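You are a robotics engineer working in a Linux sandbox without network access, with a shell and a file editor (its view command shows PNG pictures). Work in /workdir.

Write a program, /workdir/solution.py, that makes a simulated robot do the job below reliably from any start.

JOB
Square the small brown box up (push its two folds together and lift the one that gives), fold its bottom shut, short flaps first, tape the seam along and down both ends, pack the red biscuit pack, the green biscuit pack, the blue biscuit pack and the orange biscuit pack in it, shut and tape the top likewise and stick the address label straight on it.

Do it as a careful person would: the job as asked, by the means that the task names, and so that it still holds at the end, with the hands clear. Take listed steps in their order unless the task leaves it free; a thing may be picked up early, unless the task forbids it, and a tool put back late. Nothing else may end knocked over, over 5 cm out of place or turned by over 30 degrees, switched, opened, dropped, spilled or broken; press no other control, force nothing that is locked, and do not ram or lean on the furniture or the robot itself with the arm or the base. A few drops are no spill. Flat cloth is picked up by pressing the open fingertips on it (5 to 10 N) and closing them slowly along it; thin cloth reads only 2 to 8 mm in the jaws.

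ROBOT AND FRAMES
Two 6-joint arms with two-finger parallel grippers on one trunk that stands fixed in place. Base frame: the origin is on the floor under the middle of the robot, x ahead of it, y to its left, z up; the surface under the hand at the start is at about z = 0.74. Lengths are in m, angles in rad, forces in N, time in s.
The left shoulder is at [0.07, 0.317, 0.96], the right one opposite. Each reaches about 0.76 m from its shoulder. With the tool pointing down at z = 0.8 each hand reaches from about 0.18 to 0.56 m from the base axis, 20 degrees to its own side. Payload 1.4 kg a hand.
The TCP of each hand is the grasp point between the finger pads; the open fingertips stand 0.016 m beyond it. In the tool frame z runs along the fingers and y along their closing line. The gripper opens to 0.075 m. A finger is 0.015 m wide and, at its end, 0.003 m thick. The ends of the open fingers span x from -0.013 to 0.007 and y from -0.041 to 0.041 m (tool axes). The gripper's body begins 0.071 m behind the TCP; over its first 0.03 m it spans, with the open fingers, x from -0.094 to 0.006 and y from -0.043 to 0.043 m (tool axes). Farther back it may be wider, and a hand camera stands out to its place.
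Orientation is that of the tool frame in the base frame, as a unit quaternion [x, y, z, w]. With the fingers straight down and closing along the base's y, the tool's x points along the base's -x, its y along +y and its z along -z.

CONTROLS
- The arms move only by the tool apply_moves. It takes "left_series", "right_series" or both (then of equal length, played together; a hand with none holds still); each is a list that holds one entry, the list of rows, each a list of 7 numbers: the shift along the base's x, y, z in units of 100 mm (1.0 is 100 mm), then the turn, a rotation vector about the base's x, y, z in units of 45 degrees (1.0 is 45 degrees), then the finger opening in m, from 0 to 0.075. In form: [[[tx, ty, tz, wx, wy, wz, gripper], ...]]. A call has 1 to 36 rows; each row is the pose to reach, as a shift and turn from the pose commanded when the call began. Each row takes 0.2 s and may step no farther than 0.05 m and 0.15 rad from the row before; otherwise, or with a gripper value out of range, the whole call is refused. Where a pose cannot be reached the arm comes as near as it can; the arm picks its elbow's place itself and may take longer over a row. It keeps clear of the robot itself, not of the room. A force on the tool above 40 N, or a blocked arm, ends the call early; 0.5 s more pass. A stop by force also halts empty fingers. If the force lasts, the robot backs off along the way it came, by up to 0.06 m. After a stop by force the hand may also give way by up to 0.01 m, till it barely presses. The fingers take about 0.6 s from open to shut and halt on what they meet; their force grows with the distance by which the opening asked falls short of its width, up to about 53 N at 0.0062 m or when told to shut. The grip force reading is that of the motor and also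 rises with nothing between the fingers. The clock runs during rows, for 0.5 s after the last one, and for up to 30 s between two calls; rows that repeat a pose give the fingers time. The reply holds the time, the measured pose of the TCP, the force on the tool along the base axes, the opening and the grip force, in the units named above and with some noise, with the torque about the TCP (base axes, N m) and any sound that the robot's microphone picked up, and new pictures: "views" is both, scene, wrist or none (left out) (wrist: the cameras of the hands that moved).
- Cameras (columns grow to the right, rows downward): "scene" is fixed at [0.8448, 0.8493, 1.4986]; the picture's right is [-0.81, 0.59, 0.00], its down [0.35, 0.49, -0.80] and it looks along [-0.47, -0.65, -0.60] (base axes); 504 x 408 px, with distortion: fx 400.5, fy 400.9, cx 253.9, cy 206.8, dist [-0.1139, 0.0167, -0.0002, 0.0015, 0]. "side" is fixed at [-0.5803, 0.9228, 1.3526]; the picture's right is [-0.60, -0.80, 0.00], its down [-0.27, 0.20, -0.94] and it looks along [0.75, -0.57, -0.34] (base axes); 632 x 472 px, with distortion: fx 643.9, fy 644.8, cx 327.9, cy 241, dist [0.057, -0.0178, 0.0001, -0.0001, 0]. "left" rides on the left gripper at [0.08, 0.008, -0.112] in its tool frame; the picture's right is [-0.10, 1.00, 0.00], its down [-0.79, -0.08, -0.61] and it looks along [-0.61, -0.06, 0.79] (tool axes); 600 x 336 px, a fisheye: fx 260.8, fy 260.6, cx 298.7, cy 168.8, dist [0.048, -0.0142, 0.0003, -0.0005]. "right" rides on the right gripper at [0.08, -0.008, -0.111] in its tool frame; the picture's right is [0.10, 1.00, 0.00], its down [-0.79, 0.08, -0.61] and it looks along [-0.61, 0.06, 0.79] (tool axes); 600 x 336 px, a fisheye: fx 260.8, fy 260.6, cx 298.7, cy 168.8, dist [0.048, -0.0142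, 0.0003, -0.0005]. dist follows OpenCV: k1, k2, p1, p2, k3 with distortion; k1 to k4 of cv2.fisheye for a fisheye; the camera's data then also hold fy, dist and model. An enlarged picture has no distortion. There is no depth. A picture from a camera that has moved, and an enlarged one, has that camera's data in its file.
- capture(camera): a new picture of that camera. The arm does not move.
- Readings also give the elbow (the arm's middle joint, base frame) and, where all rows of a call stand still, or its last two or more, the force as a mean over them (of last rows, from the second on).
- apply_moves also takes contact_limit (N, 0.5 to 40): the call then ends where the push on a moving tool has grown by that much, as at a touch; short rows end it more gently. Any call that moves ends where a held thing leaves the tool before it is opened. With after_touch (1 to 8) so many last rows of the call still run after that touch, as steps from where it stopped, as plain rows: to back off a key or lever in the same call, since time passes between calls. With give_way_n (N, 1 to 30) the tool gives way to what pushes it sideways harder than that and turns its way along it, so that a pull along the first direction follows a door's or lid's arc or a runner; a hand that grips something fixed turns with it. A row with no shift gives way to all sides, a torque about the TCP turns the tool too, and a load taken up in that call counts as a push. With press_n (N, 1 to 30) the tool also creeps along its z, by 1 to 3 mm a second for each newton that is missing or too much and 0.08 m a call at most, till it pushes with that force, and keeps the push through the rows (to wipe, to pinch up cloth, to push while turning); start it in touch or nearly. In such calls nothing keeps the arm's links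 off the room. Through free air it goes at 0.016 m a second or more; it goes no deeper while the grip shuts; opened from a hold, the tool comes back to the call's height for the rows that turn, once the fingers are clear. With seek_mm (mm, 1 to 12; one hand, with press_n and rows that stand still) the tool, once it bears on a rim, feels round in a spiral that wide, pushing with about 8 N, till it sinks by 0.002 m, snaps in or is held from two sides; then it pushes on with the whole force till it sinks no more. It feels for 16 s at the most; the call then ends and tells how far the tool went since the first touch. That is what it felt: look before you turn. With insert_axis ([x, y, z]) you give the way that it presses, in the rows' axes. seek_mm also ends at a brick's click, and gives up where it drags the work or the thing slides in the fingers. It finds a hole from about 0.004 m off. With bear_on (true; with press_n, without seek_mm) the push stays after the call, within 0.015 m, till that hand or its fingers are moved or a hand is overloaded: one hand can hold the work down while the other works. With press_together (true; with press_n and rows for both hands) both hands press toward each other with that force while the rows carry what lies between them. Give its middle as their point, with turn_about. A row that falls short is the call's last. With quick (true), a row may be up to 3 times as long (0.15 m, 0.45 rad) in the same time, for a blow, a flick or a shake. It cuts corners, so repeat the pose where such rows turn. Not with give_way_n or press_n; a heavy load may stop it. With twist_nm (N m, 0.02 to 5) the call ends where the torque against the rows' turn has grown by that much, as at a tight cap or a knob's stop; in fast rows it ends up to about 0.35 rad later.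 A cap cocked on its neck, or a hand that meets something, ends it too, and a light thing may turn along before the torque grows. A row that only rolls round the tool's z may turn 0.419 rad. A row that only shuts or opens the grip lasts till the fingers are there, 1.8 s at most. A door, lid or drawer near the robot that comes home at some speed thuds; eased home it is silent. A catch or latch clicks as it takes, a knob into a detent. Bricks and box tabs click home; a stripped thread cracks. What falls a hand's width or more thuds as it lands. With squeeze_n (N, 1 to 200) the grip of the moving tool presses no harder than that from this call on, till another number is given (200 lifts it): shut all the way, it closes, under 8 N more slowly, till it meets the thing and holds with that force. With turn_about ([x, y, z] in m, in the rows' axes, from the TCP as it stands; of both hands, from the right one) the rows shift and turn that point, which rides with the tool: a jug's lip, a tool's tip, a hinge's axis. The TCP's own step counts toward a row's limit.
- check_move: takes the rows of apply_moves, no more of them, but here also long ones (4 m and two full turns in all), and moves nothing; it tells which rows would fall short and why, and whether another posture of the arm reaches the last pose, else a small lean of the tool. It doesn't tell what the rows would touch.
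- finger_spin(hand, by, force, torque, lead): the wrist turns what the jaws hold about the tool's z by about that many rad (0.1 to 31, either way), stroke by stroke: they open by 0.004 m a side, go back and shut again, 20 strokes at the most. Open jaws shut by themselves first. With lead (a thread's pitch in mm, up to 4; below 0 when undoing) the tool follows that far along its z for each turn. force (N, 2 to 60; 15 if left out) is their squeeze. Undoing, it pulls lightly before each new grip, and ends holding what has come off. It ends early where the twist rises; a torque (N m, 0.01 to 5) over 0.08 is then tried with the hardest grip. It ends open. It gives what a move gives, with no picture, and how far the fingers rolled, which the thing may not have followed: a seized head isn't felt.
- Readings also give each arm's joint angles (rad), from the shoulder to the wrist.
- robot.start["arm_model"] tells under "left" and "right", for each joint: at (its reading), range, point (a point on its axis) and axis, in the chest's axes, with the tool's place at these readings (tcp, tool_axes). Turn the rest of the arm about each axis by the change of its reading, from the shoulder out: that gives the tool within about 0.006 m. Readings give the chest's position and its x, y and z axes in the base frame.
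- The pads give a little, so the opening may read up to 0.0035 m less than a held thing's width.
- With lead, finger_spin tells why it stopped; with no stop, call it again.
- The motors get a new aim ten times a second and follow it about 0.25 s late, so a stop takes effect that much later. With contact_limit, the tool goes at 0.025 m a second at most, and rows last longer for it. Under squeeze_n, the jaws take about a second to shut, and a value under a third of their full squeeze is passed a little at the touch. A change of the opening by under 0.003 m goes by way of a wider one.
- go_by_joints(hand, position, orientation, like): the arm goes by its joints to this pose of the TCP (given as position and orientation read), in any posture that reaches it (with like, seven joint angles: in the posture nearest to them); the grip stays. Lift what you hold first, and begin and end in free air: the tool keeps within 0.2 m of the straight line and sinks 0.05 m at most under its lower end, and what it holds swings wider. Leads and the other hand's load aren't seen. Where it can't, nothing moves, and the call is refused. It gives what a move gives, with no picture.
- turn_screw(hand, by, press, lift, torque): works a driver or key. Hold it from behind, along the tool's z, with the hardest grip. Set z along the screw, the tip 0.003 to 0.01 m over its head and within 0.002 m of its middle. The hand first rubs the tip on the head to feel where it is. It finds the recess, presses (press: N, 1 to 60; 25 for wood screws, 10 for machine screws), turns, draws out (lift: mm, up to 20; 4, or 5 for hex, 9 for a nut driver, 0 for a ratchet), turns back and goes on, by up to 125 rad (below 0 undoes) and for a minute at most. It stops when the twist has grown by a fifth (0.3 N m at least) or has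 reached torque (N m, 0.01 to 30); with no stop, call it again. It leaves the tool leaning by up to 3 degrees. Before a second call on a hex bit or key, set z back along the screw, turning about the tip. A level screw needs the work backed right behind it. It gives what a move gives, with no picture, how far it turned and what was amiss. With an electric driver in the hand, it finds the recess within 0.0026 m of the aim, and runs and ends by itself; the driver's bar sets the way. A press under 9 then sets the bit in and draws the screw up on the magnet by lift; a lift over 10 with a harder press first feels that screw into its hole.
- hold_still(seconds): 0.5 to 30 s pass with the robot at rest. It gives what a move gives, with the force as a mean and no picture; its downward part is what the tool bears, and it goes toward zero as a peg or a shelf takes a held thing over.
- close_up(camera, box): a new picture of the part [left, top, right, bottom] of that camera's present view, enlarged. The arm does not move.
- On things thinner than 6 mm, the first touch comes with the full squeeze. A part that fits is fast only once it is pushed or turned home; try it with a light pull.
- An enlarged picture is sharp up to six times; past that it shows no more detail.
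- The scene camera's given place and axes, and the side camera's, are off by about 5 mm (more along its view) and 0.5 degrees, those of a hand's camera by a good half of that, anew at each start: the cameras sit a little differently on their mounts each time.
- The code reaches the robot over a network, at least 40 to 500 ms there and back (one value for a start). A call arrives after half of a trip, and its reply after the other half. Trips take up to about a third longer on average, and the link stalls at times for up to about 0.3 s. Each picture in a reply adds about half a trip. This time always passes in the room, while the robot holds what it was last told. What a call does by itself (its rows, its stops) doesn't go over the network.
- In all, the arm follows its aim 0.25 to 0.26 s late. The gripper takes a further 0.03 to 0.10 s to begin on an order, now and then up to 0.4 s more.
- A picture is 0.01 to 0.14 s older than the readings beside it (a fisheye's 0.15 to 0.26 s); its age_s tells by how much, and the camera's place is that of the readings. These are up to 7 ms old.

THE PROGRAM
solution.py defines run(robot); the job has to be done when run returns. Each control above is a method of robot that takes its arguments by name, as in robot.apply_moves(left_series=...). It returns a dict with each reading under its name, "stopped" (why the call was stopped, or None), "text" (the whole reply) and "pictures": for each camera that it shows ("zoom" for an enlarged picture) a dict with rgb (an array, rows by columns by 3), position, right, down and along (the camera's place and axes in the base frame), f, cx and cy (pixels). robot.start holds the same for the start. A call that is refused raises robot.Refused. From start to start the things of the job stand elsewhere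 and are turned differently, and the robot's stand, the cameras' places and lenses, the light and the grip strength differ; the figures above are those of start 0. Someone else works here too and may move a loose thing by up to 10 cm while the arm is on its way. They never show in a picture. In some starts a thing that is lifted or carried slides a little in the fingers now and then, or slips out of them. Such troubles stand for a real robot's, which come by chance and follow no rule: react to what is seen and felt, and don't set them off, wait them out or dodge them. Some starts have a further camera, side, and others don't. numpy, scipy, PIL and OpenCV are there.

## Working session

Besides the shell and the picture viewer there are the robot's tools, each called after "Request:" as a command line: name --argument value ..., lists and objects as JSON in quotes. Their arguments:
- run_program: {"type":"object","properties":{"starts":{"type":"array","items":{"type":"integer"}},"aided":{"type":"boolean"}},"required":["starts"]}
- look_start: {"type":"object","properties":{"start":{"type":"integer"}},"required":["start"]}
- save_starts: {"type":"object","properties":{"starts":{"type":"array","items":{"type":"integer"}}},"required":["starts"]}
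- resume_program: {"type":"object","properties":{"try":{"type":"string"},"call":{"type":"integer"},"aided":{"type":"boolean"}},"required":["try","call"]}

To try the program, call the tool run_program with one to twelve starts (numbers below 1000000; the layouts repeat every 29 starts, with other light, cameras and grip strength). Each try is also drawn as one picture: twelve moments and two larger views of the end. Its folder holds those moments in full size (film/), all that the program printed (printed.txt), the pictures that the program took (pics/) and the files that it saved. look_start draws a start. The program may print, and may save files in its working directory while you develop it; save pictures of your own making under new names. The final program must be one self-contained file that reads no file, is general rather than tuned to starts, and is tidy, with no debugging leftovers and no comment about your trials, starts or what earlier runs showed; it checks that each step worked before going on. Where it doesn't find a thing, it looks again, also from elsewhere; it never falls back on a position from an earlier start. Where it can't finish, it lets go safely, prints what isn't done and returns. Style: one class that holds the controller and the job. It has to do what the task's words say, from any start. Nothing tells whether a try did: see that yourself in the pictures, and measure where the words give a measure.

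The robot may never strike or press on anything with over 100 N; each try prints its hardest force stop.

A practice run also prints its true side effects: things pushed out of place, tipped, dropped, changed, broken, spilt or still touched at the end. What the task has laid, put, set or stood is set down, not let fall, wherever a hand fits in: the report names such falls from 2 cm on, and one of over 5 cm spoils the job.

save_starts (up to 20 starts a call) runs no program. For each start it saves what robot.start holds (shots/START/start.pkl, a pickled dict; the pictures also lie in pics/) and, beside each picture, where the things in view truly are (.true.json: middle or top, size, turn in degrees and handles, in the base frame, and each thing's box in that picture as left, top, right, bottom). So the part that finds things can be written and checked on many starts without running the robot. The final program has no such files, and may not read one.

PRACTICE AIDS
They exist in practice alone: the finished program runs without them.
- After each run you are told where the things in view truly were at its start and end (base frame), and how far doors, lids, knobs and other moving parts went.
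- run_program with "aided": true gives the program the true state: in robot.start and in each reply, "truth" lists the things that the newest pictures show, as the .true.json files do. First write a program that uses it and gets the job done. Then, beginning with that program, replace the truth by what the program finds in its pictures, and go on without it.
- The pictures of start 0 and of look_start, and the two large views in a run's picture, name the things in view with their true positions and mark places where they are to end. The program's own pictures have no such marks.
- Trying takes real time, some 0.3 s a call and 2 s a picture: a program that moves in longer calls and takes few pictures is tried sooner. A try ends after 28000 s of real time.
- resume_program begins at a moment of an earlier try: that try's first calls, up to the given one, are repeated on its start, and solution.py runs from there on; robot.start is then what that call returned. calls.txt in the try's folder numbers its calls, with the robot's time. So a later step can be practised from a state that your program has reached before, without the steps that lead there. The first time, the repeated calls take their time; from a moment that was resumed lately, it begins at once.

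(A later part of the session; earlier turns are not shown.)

```bash
cd /workdir && cat src/10_base.py src/20_vision.py
```

```text
"""Square up the small brown box, tape its bottom, pack it, tape its top and label it.

Lengths are in m and forces in N. Angles are in degrees, joint angles in rad.
A hand's way is a list of (position, axes, opening, force); a None or a missing entry keeps its value.
"""
from functools import lru_cache
from types import SimpleNamespace

import cv2
import numpy as np
from scipy.ndimage import map_coordinates
from scipy.spatial.transform import Rotation

EX, EY, UP = np.eye(3)
FLAT = np.array([1.0, 1.0, 0.0])
ZERO = np.zeros(3)
DEG = np.pi / 180


def rot(vector):
    return cv2.Rodrigues(np.asarray(vector, float) * DEG)[0]


def rx(angle):
    return rot(angle * EX)


def ry(angle):
    return rot(angle * EY)


def rz(angle):
    return rot(angle * UP)


def turn_of(axes):
    return Rotation.from_matrix(axes).as_rotvec() / DEG


def sin(angle):
    return np.sin(angle * DEG)


def cos(angle):
    return np.cos(angle * DEG)


def norm(vector):
    return np.linalg.norm(vector, axis=-1)


def unit(vector):
    return vector / (norm(vector)[..., None] + 1e-12)


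def heading(vector):
    return np.arctan2(vector[1], vector[0]) / DEG


def wrap(angle, period=360):
    return (angle + period / 2) % period - period / 2


def aim(yaw=0.0, tilt=0.0):
    """Tool axes with the fingers down, tilted towards the heading yaw."""
    return rz(yaw) @ ry(180 - tilt)


def inward(arm, tilt, forward=0.0):
    """Tool axes with the fingers down, tilted towards the other hand and then forward."""
    return ry(-forward) @ rx(-arm.side * tilt) @ aim()


def by_tip(axes, tip, y=0.0, z=0.016):
    """The tool pose that puts its point (0, y, z) at tip."""
    return tip - y * axes[:, 1] - z * axes[:, 2], axes


class Packer:
    """The controller and the job. A step that cannot be done raises RuntimeError."""

    # The arms: joint ranges, stiffness (N m / rad) and the lag that friction causes.
    LOW = np.array([-2.583, -1.536, 0.33, -1.536, 0.035, -2.059])
    HIGH = np.array([3.019, 2.059, 3.054, 1.536, 3.107, 2.059])
    STIFFNESS = np.array([80.0, 80.0, 80.0, 10.0, 10.0, 10.0])
    LAG = np.array([0.35, 1.12, 1.15, 1.35, 1.0, 1.05]) * DEG
    HAND = np.array([[0.044, 0, 0.1664], [0.0455, 0, 0.1645]])  # wrist to TCP, as read and as seen
    PLAY = np.array([0.17, 0.08, 0.06, 0.14, 0.25, 0.25])

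    CALIBRATION = [(-10, -10, 130, 35, 65, -25), (-10, 35, 100, 75, 30, 5), (40, 50, 40, 75, 85, -95),
                   (60, 20, 115, 55, 145, -75), (85, 30, 85, 65, 140, 105)]

    TABLE = 0.74
    CARD, FLAP, SLOT = 0.0035, 0.075, 0.004
    ROLLER = np.array([0.2317, -0.032, 0])  # in the gun's frame: x along the handle, z towards the hub
    NOISE = 3.0  # px, of one edge point
    SURE = 0.55  # the share of its edges by which a thing counts as seen
    ON_TABLE = (0.008, 0.008, 0.0005, 3, 0.2, 0.2)
    IN_HAND = (0.004, 0.004, 0.004, 3, 3, 3)
    PACKS = {"red": (8, 12), "green": (110, 45), "blue": (218, 35), "orange": (30, 8)}  # hue and its leeway
    SHAPES = {
        **dict.fromkeys(PACKS, [((0, 0, 0), (0.05, 0.098, 0.038))]),
        "pack board": [((0, 0, 0), (0.2, 0.28, 0.008))],
        "tape board": [((0, 0, 0), (0.34, 0.3, 0.008))],
        "label": [((0, 0, 0), (0.114, 0.076, 0.0001))],
        "feeder": [((0, 0, 0), (0.114, 0.076, 0.0001)), ((0.03, 0, -0.038), (0.108, 0.118, 0.073))],
        "gun": [((0, 0, 0), (0.118, 0.02, 0.031)), ((0.131, 0.028, 0), (0.104, 0.048)),
                ((0.131, 0.028, 0.025), (0.073, 0.001)), (ROLLER, (0.024, 0.054))],
    }

    def __init__(self, robot):
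        self.robot = robot
        self.reply = robot.start
        self.random = np.random.default_rng(0)
        self.lenses = dict(robot.start["pictures"])
        self.fixed = [name for name in ("scene", "side") if name in self.lenses]
        self.left, self.right = self.arms = [
            SimpleNamespace(name=name, side=side, aim=(None, None, 0.075, ZERO), load=None, lever=ZERO)
            for name, side in (("left", 1), ("right", -1))]
        self.known, self.slots, self.doubt = {}, {}, np.zeros((0, 0))
        self.things, self.gun_home = {}, None
        for arm in self.arms:
            self.assume(arm.name + " joints", [0, 0.4, 0.1, 0.7, 0, 0], [0.9, 0.7, 0.7, 2.2, 2.2, 3.2])
            self.assume(arm.name + " foot", [0.003, -0.001, 0, 0, -0.6, 0], [0.009, 0.003, 0.003, 0.3, 0.5, 0.1])
            self.assume(arm.name + " play", np.zeros(6), self.PLAY)
            self.assume(arm.name, [0, 0.001, -0.001, 0, 0, 0], [0.002, 0.002, 0.003] + [0.2] * 3)
            self.adopt(arm)
        for name in self.fixed:
            self.assume(name, np.zeros(6), [0.004] * 3 + [0.3] * 3)

    def assume(self, name, mean, spread):
        """Set what is believed of a thing or an error, and forget what was seen of it."""
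        if name not in self.slots:
            self.slots[name] = len(self.doubt) + np.arange(len(mean))
            self.doubt = np.pad(self.doubt, (0, len(mean)))
        slots = self.slots[name]
        self.known[name] = np.array(mean, float)
        self.doubt[slots], self.doubt[:, slots] = 0, 0
        self.doubt[slots, slots] = np.square(spread)

    # ------------------------------------------------------------------ arm model

    def forward(self, arm, q, known=None):
        """TCP, tool axes and the places of shoulder, elbow and wrist joints; with known errors, the true ones."""
        q, foot, swing = q / DEG, np.array([0.06, 0.3 * arm.side, 0.96]), np.eye(3)
        if known:
            q = q + known[arm.name + " joints"] + known[arm.name + " play"]
            foot, swing = foot + known[arm.name + " foot"][:3], rot(known[arm.name + " foot"][3:])
        swing = swing @ rz(-arm.side * q[0])
        shoulder = foot + 0.02 * swing[:, 0]
        elbow = shoulder + swing @ ry(q[1]) @ [0, 0, 0.264]
        wrist = elbow + swing @ ry(q[1] + q[2]) @ [-0.06, 0, 0.245]
        pitch = swing @ ry(q[1] + q[2] + q[3] - 90)
        knuckle = wrist + 0.0739 * pitch[:, 0]
        axes = pitch @ rz(arm.side * (q[4] - 90)) @ rx(-arm.side * q[5]) @ ry(90)
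        return knuckle + axes @ self.HAND[1 if known else 0], axes, (shoulder, elbow, wrist, knuckle)

    def inverse(self, arm, p, axes):
        """The joint readings at which the tool truly has this pose, and how far they stay inside their ranges."""
        foot = self.known[arm.name + " foot"]
        w = (p - axes @ self.HAND[1] - [0.06, 0.3 * arm.side, 0.96] - foot[:3]) @ rot(foot[3:])
        local = rz(-heading(w)) @ rot(-foot[3:]) @ axes
        yaw = np.arcsin(np.clip(local[1, 2], -1, 1))
        pitch = np.arctan2(-local[2, 2], local[0, 2])
        rest = (ry(pitch / DEG) @ rz(yaw / DEG)).T @ local
        out, high = norm(w[:2]) - 0.02 - 0.0739 * np.cos(pitch), w[2] + 0.0739 * np.sin(pitch)
        upper, lower, span = 0.264, 0.25224, np.hypot(out, high)
        bend = np.arccos(np.clip((span ** 2 - upper ** 2 - lower ** 2) / (2 * upper * lower), -1, 1))
        lift = np.arctan2(out, high) - np.arctan2(lower * np.sin(bend), upper + lower * np.cos(bend))
        bend += 0.24017
        q = np.array([-arm.side * heading(w) * DEG, lift, bend, pitch + np.pi / 2 - lift - bend,
                      np.pi / 2 + arm.side * yaw, -arm.side * np.arctan2(rest[1, 0], -rest[2, 0])])
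        q -= (self.known[arm.name + " joints"] + self.known[arm.name + " play"]) * DEG
        return q, min((q - self.LOW).min(), (self.HIGH - q).min())

    def torques(self, arm, q, force, lever):
        """Joint torques that push with force at the point lever (tool axes)."""
        p, axes, (shoulder, elbow, wrist, knuckle) = self.forward(arm, q)
        across = rz(-arm.side * q[0] / DEG)[:, 1]
        spin = np.array([-arm.side * UP, across, across, across,
                         arm.side * np.cross(unit(knuckle - wrist), across), -arm.side * axes[:, 2]])
        pivots = np.array([[0.06, 0.3 * arm.side, 0.96], shoulder, elbow, wrist, knuckle, knuckle])
        return (spin * np.cross(p + axes @ lever - pivots, force)).sum(1)

    def joints(self, arm):
        return np.delete(self.reply[arm.name + "_joint angles"], 2)

    def pose(self, arm):
        """Where the tool is, by the readings and the errors that the cameras found."""
        return self.forward(arm, self.joints(arm), self.known)[:2]

    def reading(self, arm):
        return (np.array(self.reply[arm.name + "_position"]),
                Rotation.from_quat(self.reply[arm.name + "_orientation"]).as_matrix())

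    def width(self, arm):
        return self.reply[arm.name + "_width"]

    def body(self, arm, q, width):
        """The arm and its hand as balls (x, y, z, radius)."""
        p, axes, (shoulder, elbow, wrist, knuckle) = self.forward(arm, q, self.known)
        hand = [np.linspace((-0.044, 0, -0.115, 0.032), (-0.044, 0, -0.166, 0.034), 4),
                np.linspace((0, 0, -0.118, 0.007), (0.07, 0, -0.118, 0.007), 7)]
        hand += [np.linspace((-0.008, y, -0.084, 0.014), (-0.081, y, -0.084, 0.014), 6)
                 for y in (-0.03, -0.01, 0.01, 0.03)]
        hand += [np.linspace((0.003, s * (width / 2 + 0.002), 0.013, 0.003),
                             (x, s * (width / 2 + 0.011), -0.055, 0.011), 12)
                 for s in (-1, 1) for x in (-0.003, -0.02, -0.037, -0.055, -0.085)]
        hand = np.vstack(hand + [(0.087, 0, -0.118, 0.018)])
        hand[:, :3] = p + hand[:, :3] @ axes.T
        across = rz(-arm.side * q[0] / DEG)[:, 1]
        crook = elbow + 0.05 * np.cross(unit(wrist - elbow), across)
        motor = knuckle + 0.06 * np.cross(unit(knuckle - wrist), across)
        links = [np.linspace((*a, 0.043), (*b, 0.038), n) for a, b, n in
                 ((shoulder, elbow, 12), (crook, wrist, 12), (wrist, knuckle, 3), (knuckle, motor, 3))]
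        return np.vstack([hand] + links)

    # ------------------------------------------------------------------ moving

    def call(self, control, **arguments):
        reply = getattr(self.robot, control)(**arguments)
        if "left_position" in reply:
            self.reply = reply
        return reply

    def adopt(self, arm):
        """After a stop the robot's command is the measured pose."""
        arm.sent = self.reading(arm)
        arm.course = self.joints(arm)
        arm.trend = np.zeros(6)
        arm.aim = (*self.pose(arm), arm.aim[2], ZERO)

    def sync(self, arm, p, axes):
        """Go by joints, after which the robot's command is known."""
        q = self.inverse(arm, p, axes)[0]
        sent = self.forward(arm, q)[:2]
        self.call("go_by_joints", hand=arm.name, position=sent[0].tolist(),
                  orientation=Rotation.from_matrix(sent[1]).as_quat().tolist())
        arm.sent, arm.course, arm.trend = sent, q, np.zeros(6)
        arm.aim = (p, axes, arm.aim[2], ZERO)

    @staticmethod
    def blend(a, b, share):
        return (a[0] + share * (b[0] - a[0]), rot(share * turn_of(b[1] @ a[1].T)) @ a[1],
                *(u + share * (v - u) for u, v in zip(a[2:], b[2:])))

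    def refine(self, legs, step, turn):
        """Cut the legs (one list of the hands' waypoints for each moment) into short rows."""
        rows = []
        for before, after in zip(legs, legs[1:]):
            need = max(max(norm(b[0] - a[0]) / step, norm(turn_of(b[1] @ a[1].T)) / turn,
                           *(norm(v - u) / 3 for u, v in zip(a[3:], b[3:]))) for a, b in zip(before, after))
            count = max(1, int(np.ceil(need - 1e-6)))
            rows += [[self.blend(a, b, (i + 1) / count) for a, b in zip(before, after)] for i in range(count)]
        return rows

    def command(self, arm, p, axes, grip, force):
        """The pose to command so that the soft joints reach p and axes and push with force."""
        q = self.inverse(arm, p, axes)[0]
        torque = self.torques(arm, q, force, arm.lever)
        if arm.load:
            torque += self.torques(arm, q, arm.load[0] * UP, arm.load[1])
        arm.trend = np.clip(arm.trend + (q - arm.course) / (0.15 * DEG), -1, 1)
        arm.course = q
        q = np.clip(q + self.LAG * arm.trend + torque / self.STIFFNESS, self.LOW + 0.01, self.HIGH - 0.01)
        return (*self.forward(arm, q)[:2], grip)

    def move(self, left=None, right=None, step=0.025, turn=4.6, hold=0, **options):
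        """Play the hands' ways together."""
        arms, ways = zip(*[(arm, way if isinstance(way, list) else [way])
                           for arm, way in zip(self.arms, (left, right)) if way is not None])
        legs = [[arm.aim for arm in arms]]
        for i in range(max(map(len, ways))):
            legs.append([tuple(old if new is None else new
                               for old, new in zip(last, (*way[min(i, len(way) - 1)], None, None, None)))
                         for last, way in zip(legs[-1], ways)])
        path = self.refine(legs, step, turn)
        rows = [[self.command(arm, *point) for arm, point in zip(arms, row)] for row in path + path[-1:] * hold]
        rows = self.refine([[(*arm.sent, arm.aim[2]) for arm in arms]] + rows, 0.048, 8.3)
        for arm, point in zip(arms, legs[-1]):
            arm.aim = point
        while rows:
            series = np.array([[[*(p - arm.sent[0]) * 10, *turn_of(axes @ arm.sent[1].T) / 45, np.clip(grip, 0, 0.075)]
                                for arm, (p, axes, grip) in zip(arms, row)] for row in rows[:36]])
            count = int(np.argmax(np.append(norm(series[..., 3:6]).max(1) > 3.6, True)))
            reply = self.call("apply_moves", **options,
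                              **{arm.name + "_series": [series[:count, i].tolist()] for i, arm in enumerate(arms)})
            for arm, point in zip(arms, rows[count - 1]):
                arm.sent = point[:2]
            rows = rows[count:]
            if reply["stopped"] or "out of reach" in reply["text"]:
                for arm in self.arms if reply["stopped"] else arms:
                    self.adopt(arm)
                raise RuntimeError(reply["stopped"] or "a pose is out of reach")

    def go(self, arm, *way, **options):
        """Move one hand along its waypoints."""
        self.move(**{arm.name: list(way)}, **options)

    def both(self, ways, **options):
        """Move both hands; ways(arm) gives each one's waypoints."""
        self.move(*map(ways, self.arms), **options)

    def swing(self, arm, p, axes, grip=None, **options):
        """Move one hand in a straight line in joint space."""
        a, b = self.inverse(arm, *arm.aim[:2])[0], self.inverse(arm, p, axes)[0]
        way = [(*self.forward(arm, q, self.known)[:2], grip, ZERO) for q in np.linspace(a, b, 7)[1:]]
        self.go(arm, *way, **{"turn": 7.5, "step": 0.04, **options})

    def easy(self, arm, p, axes):
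        """The pose, leaned outward as far as the wrist's range needs."""
        across = rz(-arm.side * self.inverse(arm, p, axes)[0][0] / DEG)[:, 1]
        for lean in np.arange(0, 45, 1.5):
            leaned = rot(-lean * across) @ axes
            if self.inverse(arm, p, leaned)[1] > 0.05:
                return p, leaned
        return p, axes

    # ------------------------------------------------------------------ cameras

    def picture(self, name, point=None, radius=0.15):
        """A picture of that camera, or an enlarged one of what lies within radius of point."""
        if point is None:
            shot = self.call("capture", camera=name)["pictures"][name]
        else:
            lens = self.lenses[name]
            middle = self.project(lens, self.frame_of(lens), point)
            half = lens["f"] * radius / norm(point - lens["position"]) * np.array([1.2, 1.0])
            size = np.array(lens["rgb"].shape[1::-1])
            low = np.clip(middle - half, 0, size - 40)
            box = np.r_[low, np.clip(middle + half, low + 40, size)]
            shot = self.call("close_up", camera=name, box=box.astype(int).tolist())["pictures"]["zoom"]
        shot = dict(shot, name=name, joints={arm.name: self.joints(arm) for arm in self.arms},
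                    widths={arm.name: self.width(arm) for arm in self.arms})
        for arm in self.arms:
            if arm.name == name:
                p, axes = self.forward(arm, self.joints(arm))[:2]
                place, frame = self.frame_of(shot)
                shot["mount"] = axes.T @ (place - p), axes.T @ frame
        return shot

    @staticmethod
    def frame_of(shot):
        return np.array(shot["position"]), np.column_stack([shot["right"], shot["down"], shot["along"]])

    def camera(self, shot, known=None):
        """Where the camera truly stood, by what is known of its errors."""
        known, name = known or self.known, shot["name"]
        error = known[name]
        if name in self.fixed:
            place, frame = self.frame_of(shot)
            return place + error[:3], rot(error[3:]) @ frame
        p, axes = self.forward(getattr(self, name), shot["joints"][name], known)[:2]
        return p + axes @ (shot["mount"][0] + error[:3]), axes @ rot(error[3:]) @ shot["mount"][1]

    @staticmethod
    def project(shot, camera, points):
        x, y, z = np.moveaxis((points - camera[0]) @ camera[1], -1, 0)
        k = shot.get("dist")
        if shot.get("model") == "fisheye":
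            r = np.hypot(x, y) + 1e-12
            t = np.minimum(np.arctan2(r, z), 1.7)
            scale = t * (1 + k[0] * t ** 2 + k[1] * t ** 4 + k[2] * t ** 6 + k[3] * t ** 8) / r
            x, y = x * scale, y * scale
        else:
            x, y = x / np.maximum(z, 0.01), y / np.maximum(z, 0.01)
            if shot.get("model") == "radial":
                r2 = np.minimum(x * x + y * y, 1.5)
                scale = 1 + k[0] * r2 + k[1] * r2 ** 2 + k[4] * r2 ** 3
                x, y = (x * scale + 2 * k[2] * x * y + k[3] * (r2 + 2 * x * x),
                        y * scale + 2 * k[3] * x * y + k[2] * (r2 + 2 * y * y))
        return np.stack([shot["f"] * x + shot["cx"], shot.get("fy", shot["f"]) * y + shot["cy"]], -1)
```

```bash
cd /workdir && cat src/25_shapes.py src/30_fit.py src/35_find.py
```

```text
    # ------------------------------------------------------------------ shapes

    def expect(self, name, middle, yaw=0.0, stance=np.eye(3), spread=ON_TABLE, more=(), more_spread=()):
        """Say where a thing should be. Its unknowns: middle, yaw, two tilts, then those of its shape."""
        self.things[name] = stance
        self.assume(name, [*middle, yaw, 0, 0, *more], [*spread, *more_spread])

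    def placed(self, name, known=None):
        """The middle and the axes of a thing."""
        values = (known or self.known)[name]
        return values[:3], rz(values[3]) @ ry(values[4]) @ rx(values[5]) @ self.things[name]

    def solids(self, name, known):
        """A thing as blocks (middle, axes, three sizes) and drums (middle, axes, diameter and height)."""
        middle, axes = self.placed(name, known)
        if name == "box":
            parts = self.panels(*known[name][6:])
        else:
            parts = [(np.array(part[0]), np.eye(3), part[1]) for part in self.SHAPES[name]]
        return [(middle + axes @ place, axes @ turn, size) for place, turn, size in parts]

    def panels(self, rack, *flaps):
        """Walls and flaps (far, left, near, right; upper ones first). The seam runs along y."""
        panels = []
        across = rz(rack) @ EX
        for i, (place, along) in enumerate([(0.075 * across, EY), (0.11 * EY, -across),
                                            (-0.075 * across, -EY), (-0.11 * EY, across)]):
            axes = np.column_stack([np.cross(along, UP), along, UP])
            place = place + self.CARD / 2 * axes[:, 0]
            length, height = (0.15, 0.0445) if i % 2 else (0.22, 0.048)
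            panels.append((place, axes, (self.CARD, length, 2 * height)))
            for end, angle in ((1, flaps[i]), (-1, flaps[i + 4])):
                turned = axes @ ry(-end * angle)
                panels.append((place + end * (height * UP + self.FLAP / 2 * turned[:, 2]), turned,
                               (self.CARD, length - self.SLOT, self.FLAP)))
        return panels

    @staticmethod
    @lru_cache(None)
    def rims(size):
        """Points on the edges of a block or drum, and points a little farther along these edges."""
        if len(size) == 2:
            angles = np.linspace(0, 360, int(size[0] * 500), endpoint=False) + np.array([[0], [1]])
            ring = np.stack([cos(angles), sin(angles), 0 * angles], -1) * size[0] / 2
            return np.concatenate([ring + end * size[1] / 2 * UP for end in (-1, 1)], 1)
        points = []
        for axis, length in enumerate(size):
            count = int(length / 0.008)
            points += [np.roll([[(i + 0.5) / count - 0.5 + ahead, a, b] for ahead in (0, 0.01)], axis, 1) * size
                       for i in range(count) for a in (-0.5, 0.5) for b in (-0.5, 0.5)]
        return np.array(points).swapaxes(0, 1)

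    def outline(self, solids):
        return np.concatenate([middle + self.rims(size) @ axes.T for middle, axes, size in solids], 1)

    def in_sight(self, name, eye, alone=False):
        """Which of a thing's edge points no solid hides from the eye."""
        solids = self.solids(name, self.known)
        points = self.outline(solids)[0]
        owner = np.concatenate([np.full(self.rims(solid[2]).shape[1], i) for i, solid in enumerate(solids)])
        others = [solid for other in self.things if other != name and not alone
                  for solid in self.solids(other, self.known)]
        seen = np.ones(len(points), bool)
        for i, (middle, axes, size) in enumerate(solids + others):
            grow = np.where((owner == i) | (i >= len(solids)), -0.0002, 0.0005)[:, None]
            start, way = (points - middle) @ axes, unit(eye - points) @ axes + 1e-9
            half = np.array(size[:1] + size)[-3:] / 2 + grow
            enter, leave = (-np.sign(way) * half - start) / way, (np.sign(way) * half - start) / way
            if len(size) == 2:
                flat = (way[:, :2] ** 2).sum(1)
                nearest = -(start * way)[:, :2].sum(1) / flat
                chord = np.sqrt(np.maximum(half[:, 0] ** 2 - norm((start + nearest[:, None] * way)[:, :2]) ** 2, 0) / flat)
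                enter[:, 0], leave[:, 0] = nearest - chord, nearest + chord
            seen &= np.maximum(enter.max(1), 0) >= leave.min(1)
        return seen

    # ------------------------------------------------------------------ fitting shapes to pictures

    def edges(self, shot, blur=0):
        """Edge strength in eight directions; blurred, it is taken relative to its surroundings."""
        work = shot.setdefault("work", {})
        if not work:
            image = cv2.GaussianBlur(np.log(shot["rgb"].astype(np.float32) + 20), (0, 0), 0.9)
            gx, gy = (cv2.Sobel(image, cv2.CV_32F, *order) / 8 for order in ((1, 0), (0, 1)))
            maps = np.array([norm(gx * float(cos(a)) + gy * float(sin(a))) for a in np.arange(8) * 22.5])
            level = 0.012 + 2 * np.median(maps[:, ::4, ::4])
            maps = np.maximum(maps - 0.6 * np.roll(maps, 4, 0), 0)
            work["clear"] = self.clear(shot)
            work[0] = maps / (maps + level) * work["clear"]
        if blur not in work:
            def smooth(image, sigma):
                return cv2.GaussianBlur(image, (0, 0), sigma)

            share = smooth(work["clear"], 2 * blur + 3) + 1e-3
            work[blur] = np.array([smooth(m - work["clear"] * smooth(m, 2 * blur + 3) / share, blur) for m in work[0]])
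        return work[blur]

    def clear(self, shot):
        """1 where neither an arm nor the picture's rim is in the way."""
        height, width = shot["rgb"].shape[:2]
        mask = np.pad(np.ones((height - 4, width - 4), np.float32), 2)
        if shot.get("model") == "fisheye":
            rows, columns = np.ogrid[:height, :width]
            mask *= np.hypot(columns - shot["cx"], rows - shot["cy"]) < 290
        eye, axes = camera = self.camera(shot)
        for arm in self.arms:
            own = arm.name == shot["name"]
            balls = self.body(arm, shot["joints"][arm.name], shot["widths"][arm.name])
            balls = balls[(balls[:, :3] - eye) @ axes[:, 2] > 0.055]
            radii = shot["f"] * (balls[:, 3] + (0.002 if own else 0.005)) / norm(balls[:, :3] - eye)
            for middle, radius in zip(self.project(shot, camera, balls[:, :3]), radii):
                cv2.circle(mask, tuple(np.clip(middle, -5000, 5000).astype(int).tolist()), int(radius + 2), 0, -1)
        return mask

    def pixels(self, shot, chosen, known):
        """Where the chosen edge points of each thing fall in the picture."""
        points = [self.outline(self.solids(name, known))[:, seen] for name, seen in chosen.items()]
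        return self.project(shot, self.camera(shot, known), np.concatenate(points, 1))

    def linear(self, shot, names, keys):
        """Visible edge points: pixel, normal, direction, and the pixel's change with each unknown."""
        eye = self.camera(shot)[0]
        chosen = {name: self.in_sight(name, eye) for name in names}
        here, ahead = self.pixels(shot, chosen, self.known)
        owner = np.repeat(names, [seen.sum() for seen in chosen.values()])
        slopes = []
        for key in keys:
            for step in np.eye(len(self.known[key])) * 1e-5:
                slope, known = np.zeros_like(here), {**self.known, key: self.known[key] + step}
                if key in chosen:
                    slope[owner == key] = self.pixels(shot, {key: chosen[key]}, known)[0] - here[owner == key]
                elif key.startswith(shot["name"]):
                    slope = self.pixels(shot, chosen, known)[0] - here
                slopes.append(slope / 1e-5)
        normal = unit(ahead - here)[:, ::-1] * [1, -1]
        keep = ((here > -30) & (here < np.array(shot["rgb"].shape[1::-1]) + 30)).all(1)
        return SimpleNamespace(shot=shot, pixel=here[keep], normal=normal[keep],
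                               direction=np.round(heading(normal[keep].T) / 22.5).astype(int) % 8,
                               slope=np.stack(slopes, -1)[keep])

    def score(self, shot, blur, direction, pixel):
        maps = self.edges(shot, blur)
        x, y = (np.clip(pixel[..., i] + 0.5, 0, maps.shape[2 - i] - 1).astype(int) for i in (0, 1))
        return maps[direction, y, x].sum(-1)

    def search(self, views, root):
        """Draw guesses from the doubt, and narrow down on those whose edges match best."""
        slopes = np.concatenate([np.einsum("ni,nik->nk", view.normal, view.slope) for view in views]) @ root
        sizes, modes = np.linalg.svd(slopes / np.sqrt(len(slopes)), full_matrices=False)[1:]
        modes = modes[:max(1, (sizes > 0.4).sum())]
        moves = [(view.slope[::2] @ root @ modes.T).reshape(-1, len(modes)).T.astype(np.float32) for view in views]
        results = []
        for _ in range(3):
            mean, doubt = np.zeros(len(modes)), np.eye(len(modes))
            for blur in [b for b in (6, 6, 4, 4, 4, 2.5, 2.5, 2.5) if b < norm(sizes)] + [1.5] * 3 + [0.8] * 3:
                guesses = self.random.multivariate_normal(mean, doubt, 500).astype(np.float32)
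                scores = sum(self.score(view.shot, blur, view.direction[::2],
                                        view.pixel[::2] + (guesses @ move).reshape(500, -1, 2))
                             for view, move in zip(views, moves)) - 0.3 / blur * (guesses ** 2).sum(1)
                best = guesses[np.argsort(-scores)[:30]]
                mean, doubt = best.mean(0), 1.1 * np.cov(best.T).reshape(doubt.shape) + 0.15 * doubt
            results.append((scores.max(), mean @ modes))
        return max(results, key=lambda result: result[0])[1]

    def misses(self, view, shift, reach):
        """How far along its normal each point is from the nearest edge, and how strong that is."""
        steps = np.arange(-reach, reach + 0.1, 0.25)
        at = (view.pixel + shift)[:, None] + steps[:, None] * view.normal[:, None]
        profile = map_coordinates(self.edges(view.shot), [view.direction[:, None] + 0 * steps, at[..., 1], at[..., 0]],
                                  order=1)
        profile = cv2.GaussianBlur(profile, (9, 1), 2, borderType=cv2.BORDER_REPLICATE)
        inner = profile[:, 1:-1]
        peaks = np.where((inner >= profile[:, :-2]) & (inner > profile[:, 2:]), inner, 0)
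        best = np.argmax(peaks * np.exp(-0.5 * (steps[1:-1] / (0.6 * reach)) ** 2), 1)
        return steps[1:-1][best], peaks[np.arange(len(best)), best]

    def fit(self, shots, names, least=0.0):
        """Update what is known by the things' edges in the pictures. Gives the share of edges found."""
        keys = list(names) + [key for key in self.known if key.startswith(tuple(shot["name"] for shot in shots))]
        slots = np.concatenate([self.slots[key] for key in keys])
        root = np.linalg.cholesky(self.doubt[np.ix_(slots, slots)] + 1e-12 * np.eye(len(slots)))
        spread = np.linalg.solve(root, self.doubt[slots]).T
        before, z = self.known, np.zeros(len(slots))
        for reaches in ((), (4, 4, 3), (3, 2.5, 2.5)):
            views = [self.linear(shot, names, keys) for shot in shots]
            if sum(len(view.pixel) for view in views) < 10:
                self.known = before
                return 0.0
            step = np.zeros(len(z)) if reaches else self.search(views, root)
            slopes = np.concatenate([np.einsum("ni,nik->nk", view.normal, view.slope) for view in views]) @ root
            for reach in reaches:
                miss, strength = np.concatenate([self.misses(view, view.slope @ root @ step, reach) for view in views], 1)
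                weight = np.clip(2 * strength - 0.3, 0, 1) / (1 + (2.5 * miss / reach) ** 2) / self.NOISE ** 2
                sure = np.eye(len(z)) + slopes.T @ (weight[:, None] * slopes)
                step += np.linalg.solve(sure, slopes.T @ (weight * miss) - z - step)
            z += step
            self.known = {key: value + spread[self.slots[key]] @ z for key, value in before.items()}
        clear = np.concatenate([map_coordinates(view.shot["work"]["clear"], view.pixel.T[::-1], order=0)
                                for view in views])
        share = ((strength > 0.25) & (np.abs(miss) < 1.6)).sum() / (clear.sum() + 8)
        if share < least:
            self.known = before
        else:
            self.doubt = self.doubt - spread @ (np.eye(len(z)) - np.linalg.inv(sure)) @ spread.T
        return share

    # ------------------------------------------------------------------ finding things

    def tint(self, shot, name):
        """How strongly each pixel has the colour of that pack."""
        hue, leeway = self.PACKS[name]
        hsv = cv2.cvtColor(shot["rgb"].astype(np.float32), cv2.COLOR_RGB2HSV)
        tint = cv2.blur(hsv[..., 1] * hsv[..., 2] * np.exp(-(wrap(hsv[..., 0] - hue) / leeway) ** 2), (9, 9))
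        return tint / max(np.percentile(tint, 99.7), 20)

    def scan(self, shots, name, radius, turn):
        """The best few places and yaws for a thing within radius and turn of where it is expected."""
        start, found = self.known[name], []
        steps = np.arange(-radius, radius + 1e-6, 0.005)
        shifts = np.stack(np.meshgrid(steps, steps, [0]), -1).reshape(-1, 1, 3)
        tints = [self.tint(shot, name) if name in self.PACKS else None for shot in shots]
        reach = norm(self.outline(self.solids(name, self.known))[0] - start[:3]).max()
        for yaw in start[3] + np.linspace(-turn, turn, 1 + 2 * int(turn * DEG * reach / 0.008)):
            self.known[name] = np.r_[start[:3], yaw, start[4:]]
            scores = 0
            for shot, tint in zip(shots, tints):
                camera = self.camera(shot)
                points = self.outline(self.solids(name, self.known))[:, self.in_sight(name, camera[0], alone=True)]
                points = points[:, self.random.permutation(points.shape[1])[:140]]
                here, ahead = self.project(shot, camera, points)
                direction = np.round(heading((ahead - here).T) / 22.5 + 4).astype(int) % 8
                blur = max(1.5, round(0.0025 * shot["f"] / norm(start[:3] - camera[0])))
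                pixel = self.project(shot, camera, points[0] + shifts)
                scores = scores + self.score(shot, blur, direction, pixel) / len(here)
                if tint is not None:
                    inside = (pixel + pixel.mean(1, keepdims=True)) / 2
                    scores += 0.3 * map_coordinates(tint, inside[:, :20].T[::-1], order=0).mean(0)
            found += [(scores[i], np.r_[start[:3] + shifts[i, 0], yaw, start[4:]]) for i in np.argsort(-scores)[:6]]
        self.known[name], best = start, []
        found.sort(key=lambda item: -item[0])
        for score, values in found:
            if score >= 0.75 * found[0][0] and all(
                    norm(values[:2] - other[:2]) > 0.012 or abs(wrap(values[3] - other[3])) > 10 for other in best):
                best.append(values)
        return best[:4]

    def find(self, shots, name, radius=0.0, turn=0.0):
        """Fit a thing where it is expected and, if that is poor, search round about. Gives the share of edges found."""
        known, doubt = self.known, self.doubt
        results = [] if turn > 45 else [(self.fit(shots, [name]), self.known, self.doubt)]
        if radius and not (results and results[0][0] > 0.78):
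            spread = np.sqrt(np.diag(doubt))[self.slots[name]]
            spread[[0, 1, 3]] = 0.004, 0.004, 2
            self.known = dict(known)
            for values in self.scan(shots, name, radius, turn):
                self.known, self.doubt = dict(known), doubt.copy()
                self.assume(name, values, spread)
                results.append((self.fit(shots, [name]) - 0.02 * len(results), self.known, self.doubt))
        share, self.known, self.doubt = max(results + [(self.SURE, known, doubt)], key=lambda result: result[0])
        return share if share > self.SURE else 0.0

    def shots(self, cameras, point=None, radius=0.2):
        """Pictures of the resting robot's cameras, those of the fixed ones enlarged round point."""
        self.call("hold_still", seconds=0.5)
        for arm in self.arms:
            self.assume(arm.name + " play", np.zeros(6), self.PLAY)
        return [self.picture(name, point if name in self.fixed else None, radius) for name in cameras]

    def glance(self, name, cameras=("scene", "left", "right"), radius=0.0):
        """Look for a thing from where the hands are."""
        if radius and "scene" not in cameras:
            return self.glance(name, cameras) or self.glance(name, (*self.fixed, *cameras), radius)
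        points = self.outline(self.solids(name, self.known))[0]
        middle = (points.min(0) + points.max(0)) / 2
        shots = self.shots(cameras, middle, norm(points - middle).max() + 0.03 + radius / 2)
        return self.find(shots, name, radius, 30)

    def see(self, name, cameras=("scene", "left", "right")):
        """Look for a thing that may have been moved, if need be with the hands out of the way."""
        if not self.glance(name, cameras, 0.12):
            self.stand_back()
            if not self.glance(name, (*self.fixed, "left", "right"), 0.16):
                raise RuntimeError(f"cannot find the {name}")

    def come_to(self, name, cameras, move):
        """Move up to a thing and look at it again, until it is where it was thought to be."""
        for _ in range(4):
            values = self.known[name]
            self.assume(name, values, self.ON_TABLE + (1,) * (len(values) - 6))
            move()
            aims = [arm.aim for arm in self.arms]
            self.see(name, cameras)
            change = self.known[name] - values
            if norm(change[:2]) < 0.015 and abs(change[3]) < 8 and all(
                    arm.aim is aimed for arm, aimed in zip(self.arms, aims)):
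                return
        raise RuntimeError(f"the {name} does not stay in its place")

    # ------------------------------------------------------------------ holding things

    def grasped(self, arm, name, weight, centre=ZERO):
        """Note the tool's pose in the frame of the thing that it holds."""
        (p, axes), (middle, frame) = self.pose(arm), self.placed(name)
        arm.grasp = frame.T @ (p - middle), frame.T @ axes
        arm.load = weight, arm.grasp[1].T @ (centre - arm.grasp[0])

    @staticmethod
    def carrying(arm, place, frame, point=ZERO):
        """The tool pose that puts that point of the held thing at place."""
        return place + frame @ (arm.grasp[0] - point), frame @ arm.grasp[1]

    def carried(self, arm, point=ZERO):
        """Where that point of the held thing is, and the thing's axes."""
        p, axes = self.pose(arm)
        frame = axes @ arm.grasp[1].T
        return p + frame @ (point - arm.grasp[0]), frame

    def check_grasp(self, arm, name, cameras):
        """See how the thing sits in the fingers now."""
        weight, centre = arm.load[0], arm.grasp[0] + arm.grasp[1] @ arm.load[1]
        for scale in (1, 3):
            middle, frame = self.carried(arm)
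            self.expect(name, middle, 0, frame, scale * np.array(self.IN_HAND))
            if self.width(arm) > 0.01 and self.glance(name, cameras):
                return self.grasped(arm, name, weight, centre)
        raise RuntimeError(f"the {name} is not in the hand")

    def let_go(self, arm, opening):
        arm.load, arm.lever = None, ZERO
        self.go(arm, (), hold=1)
        self.go(arm, (None, None, opening), hold=2)
```

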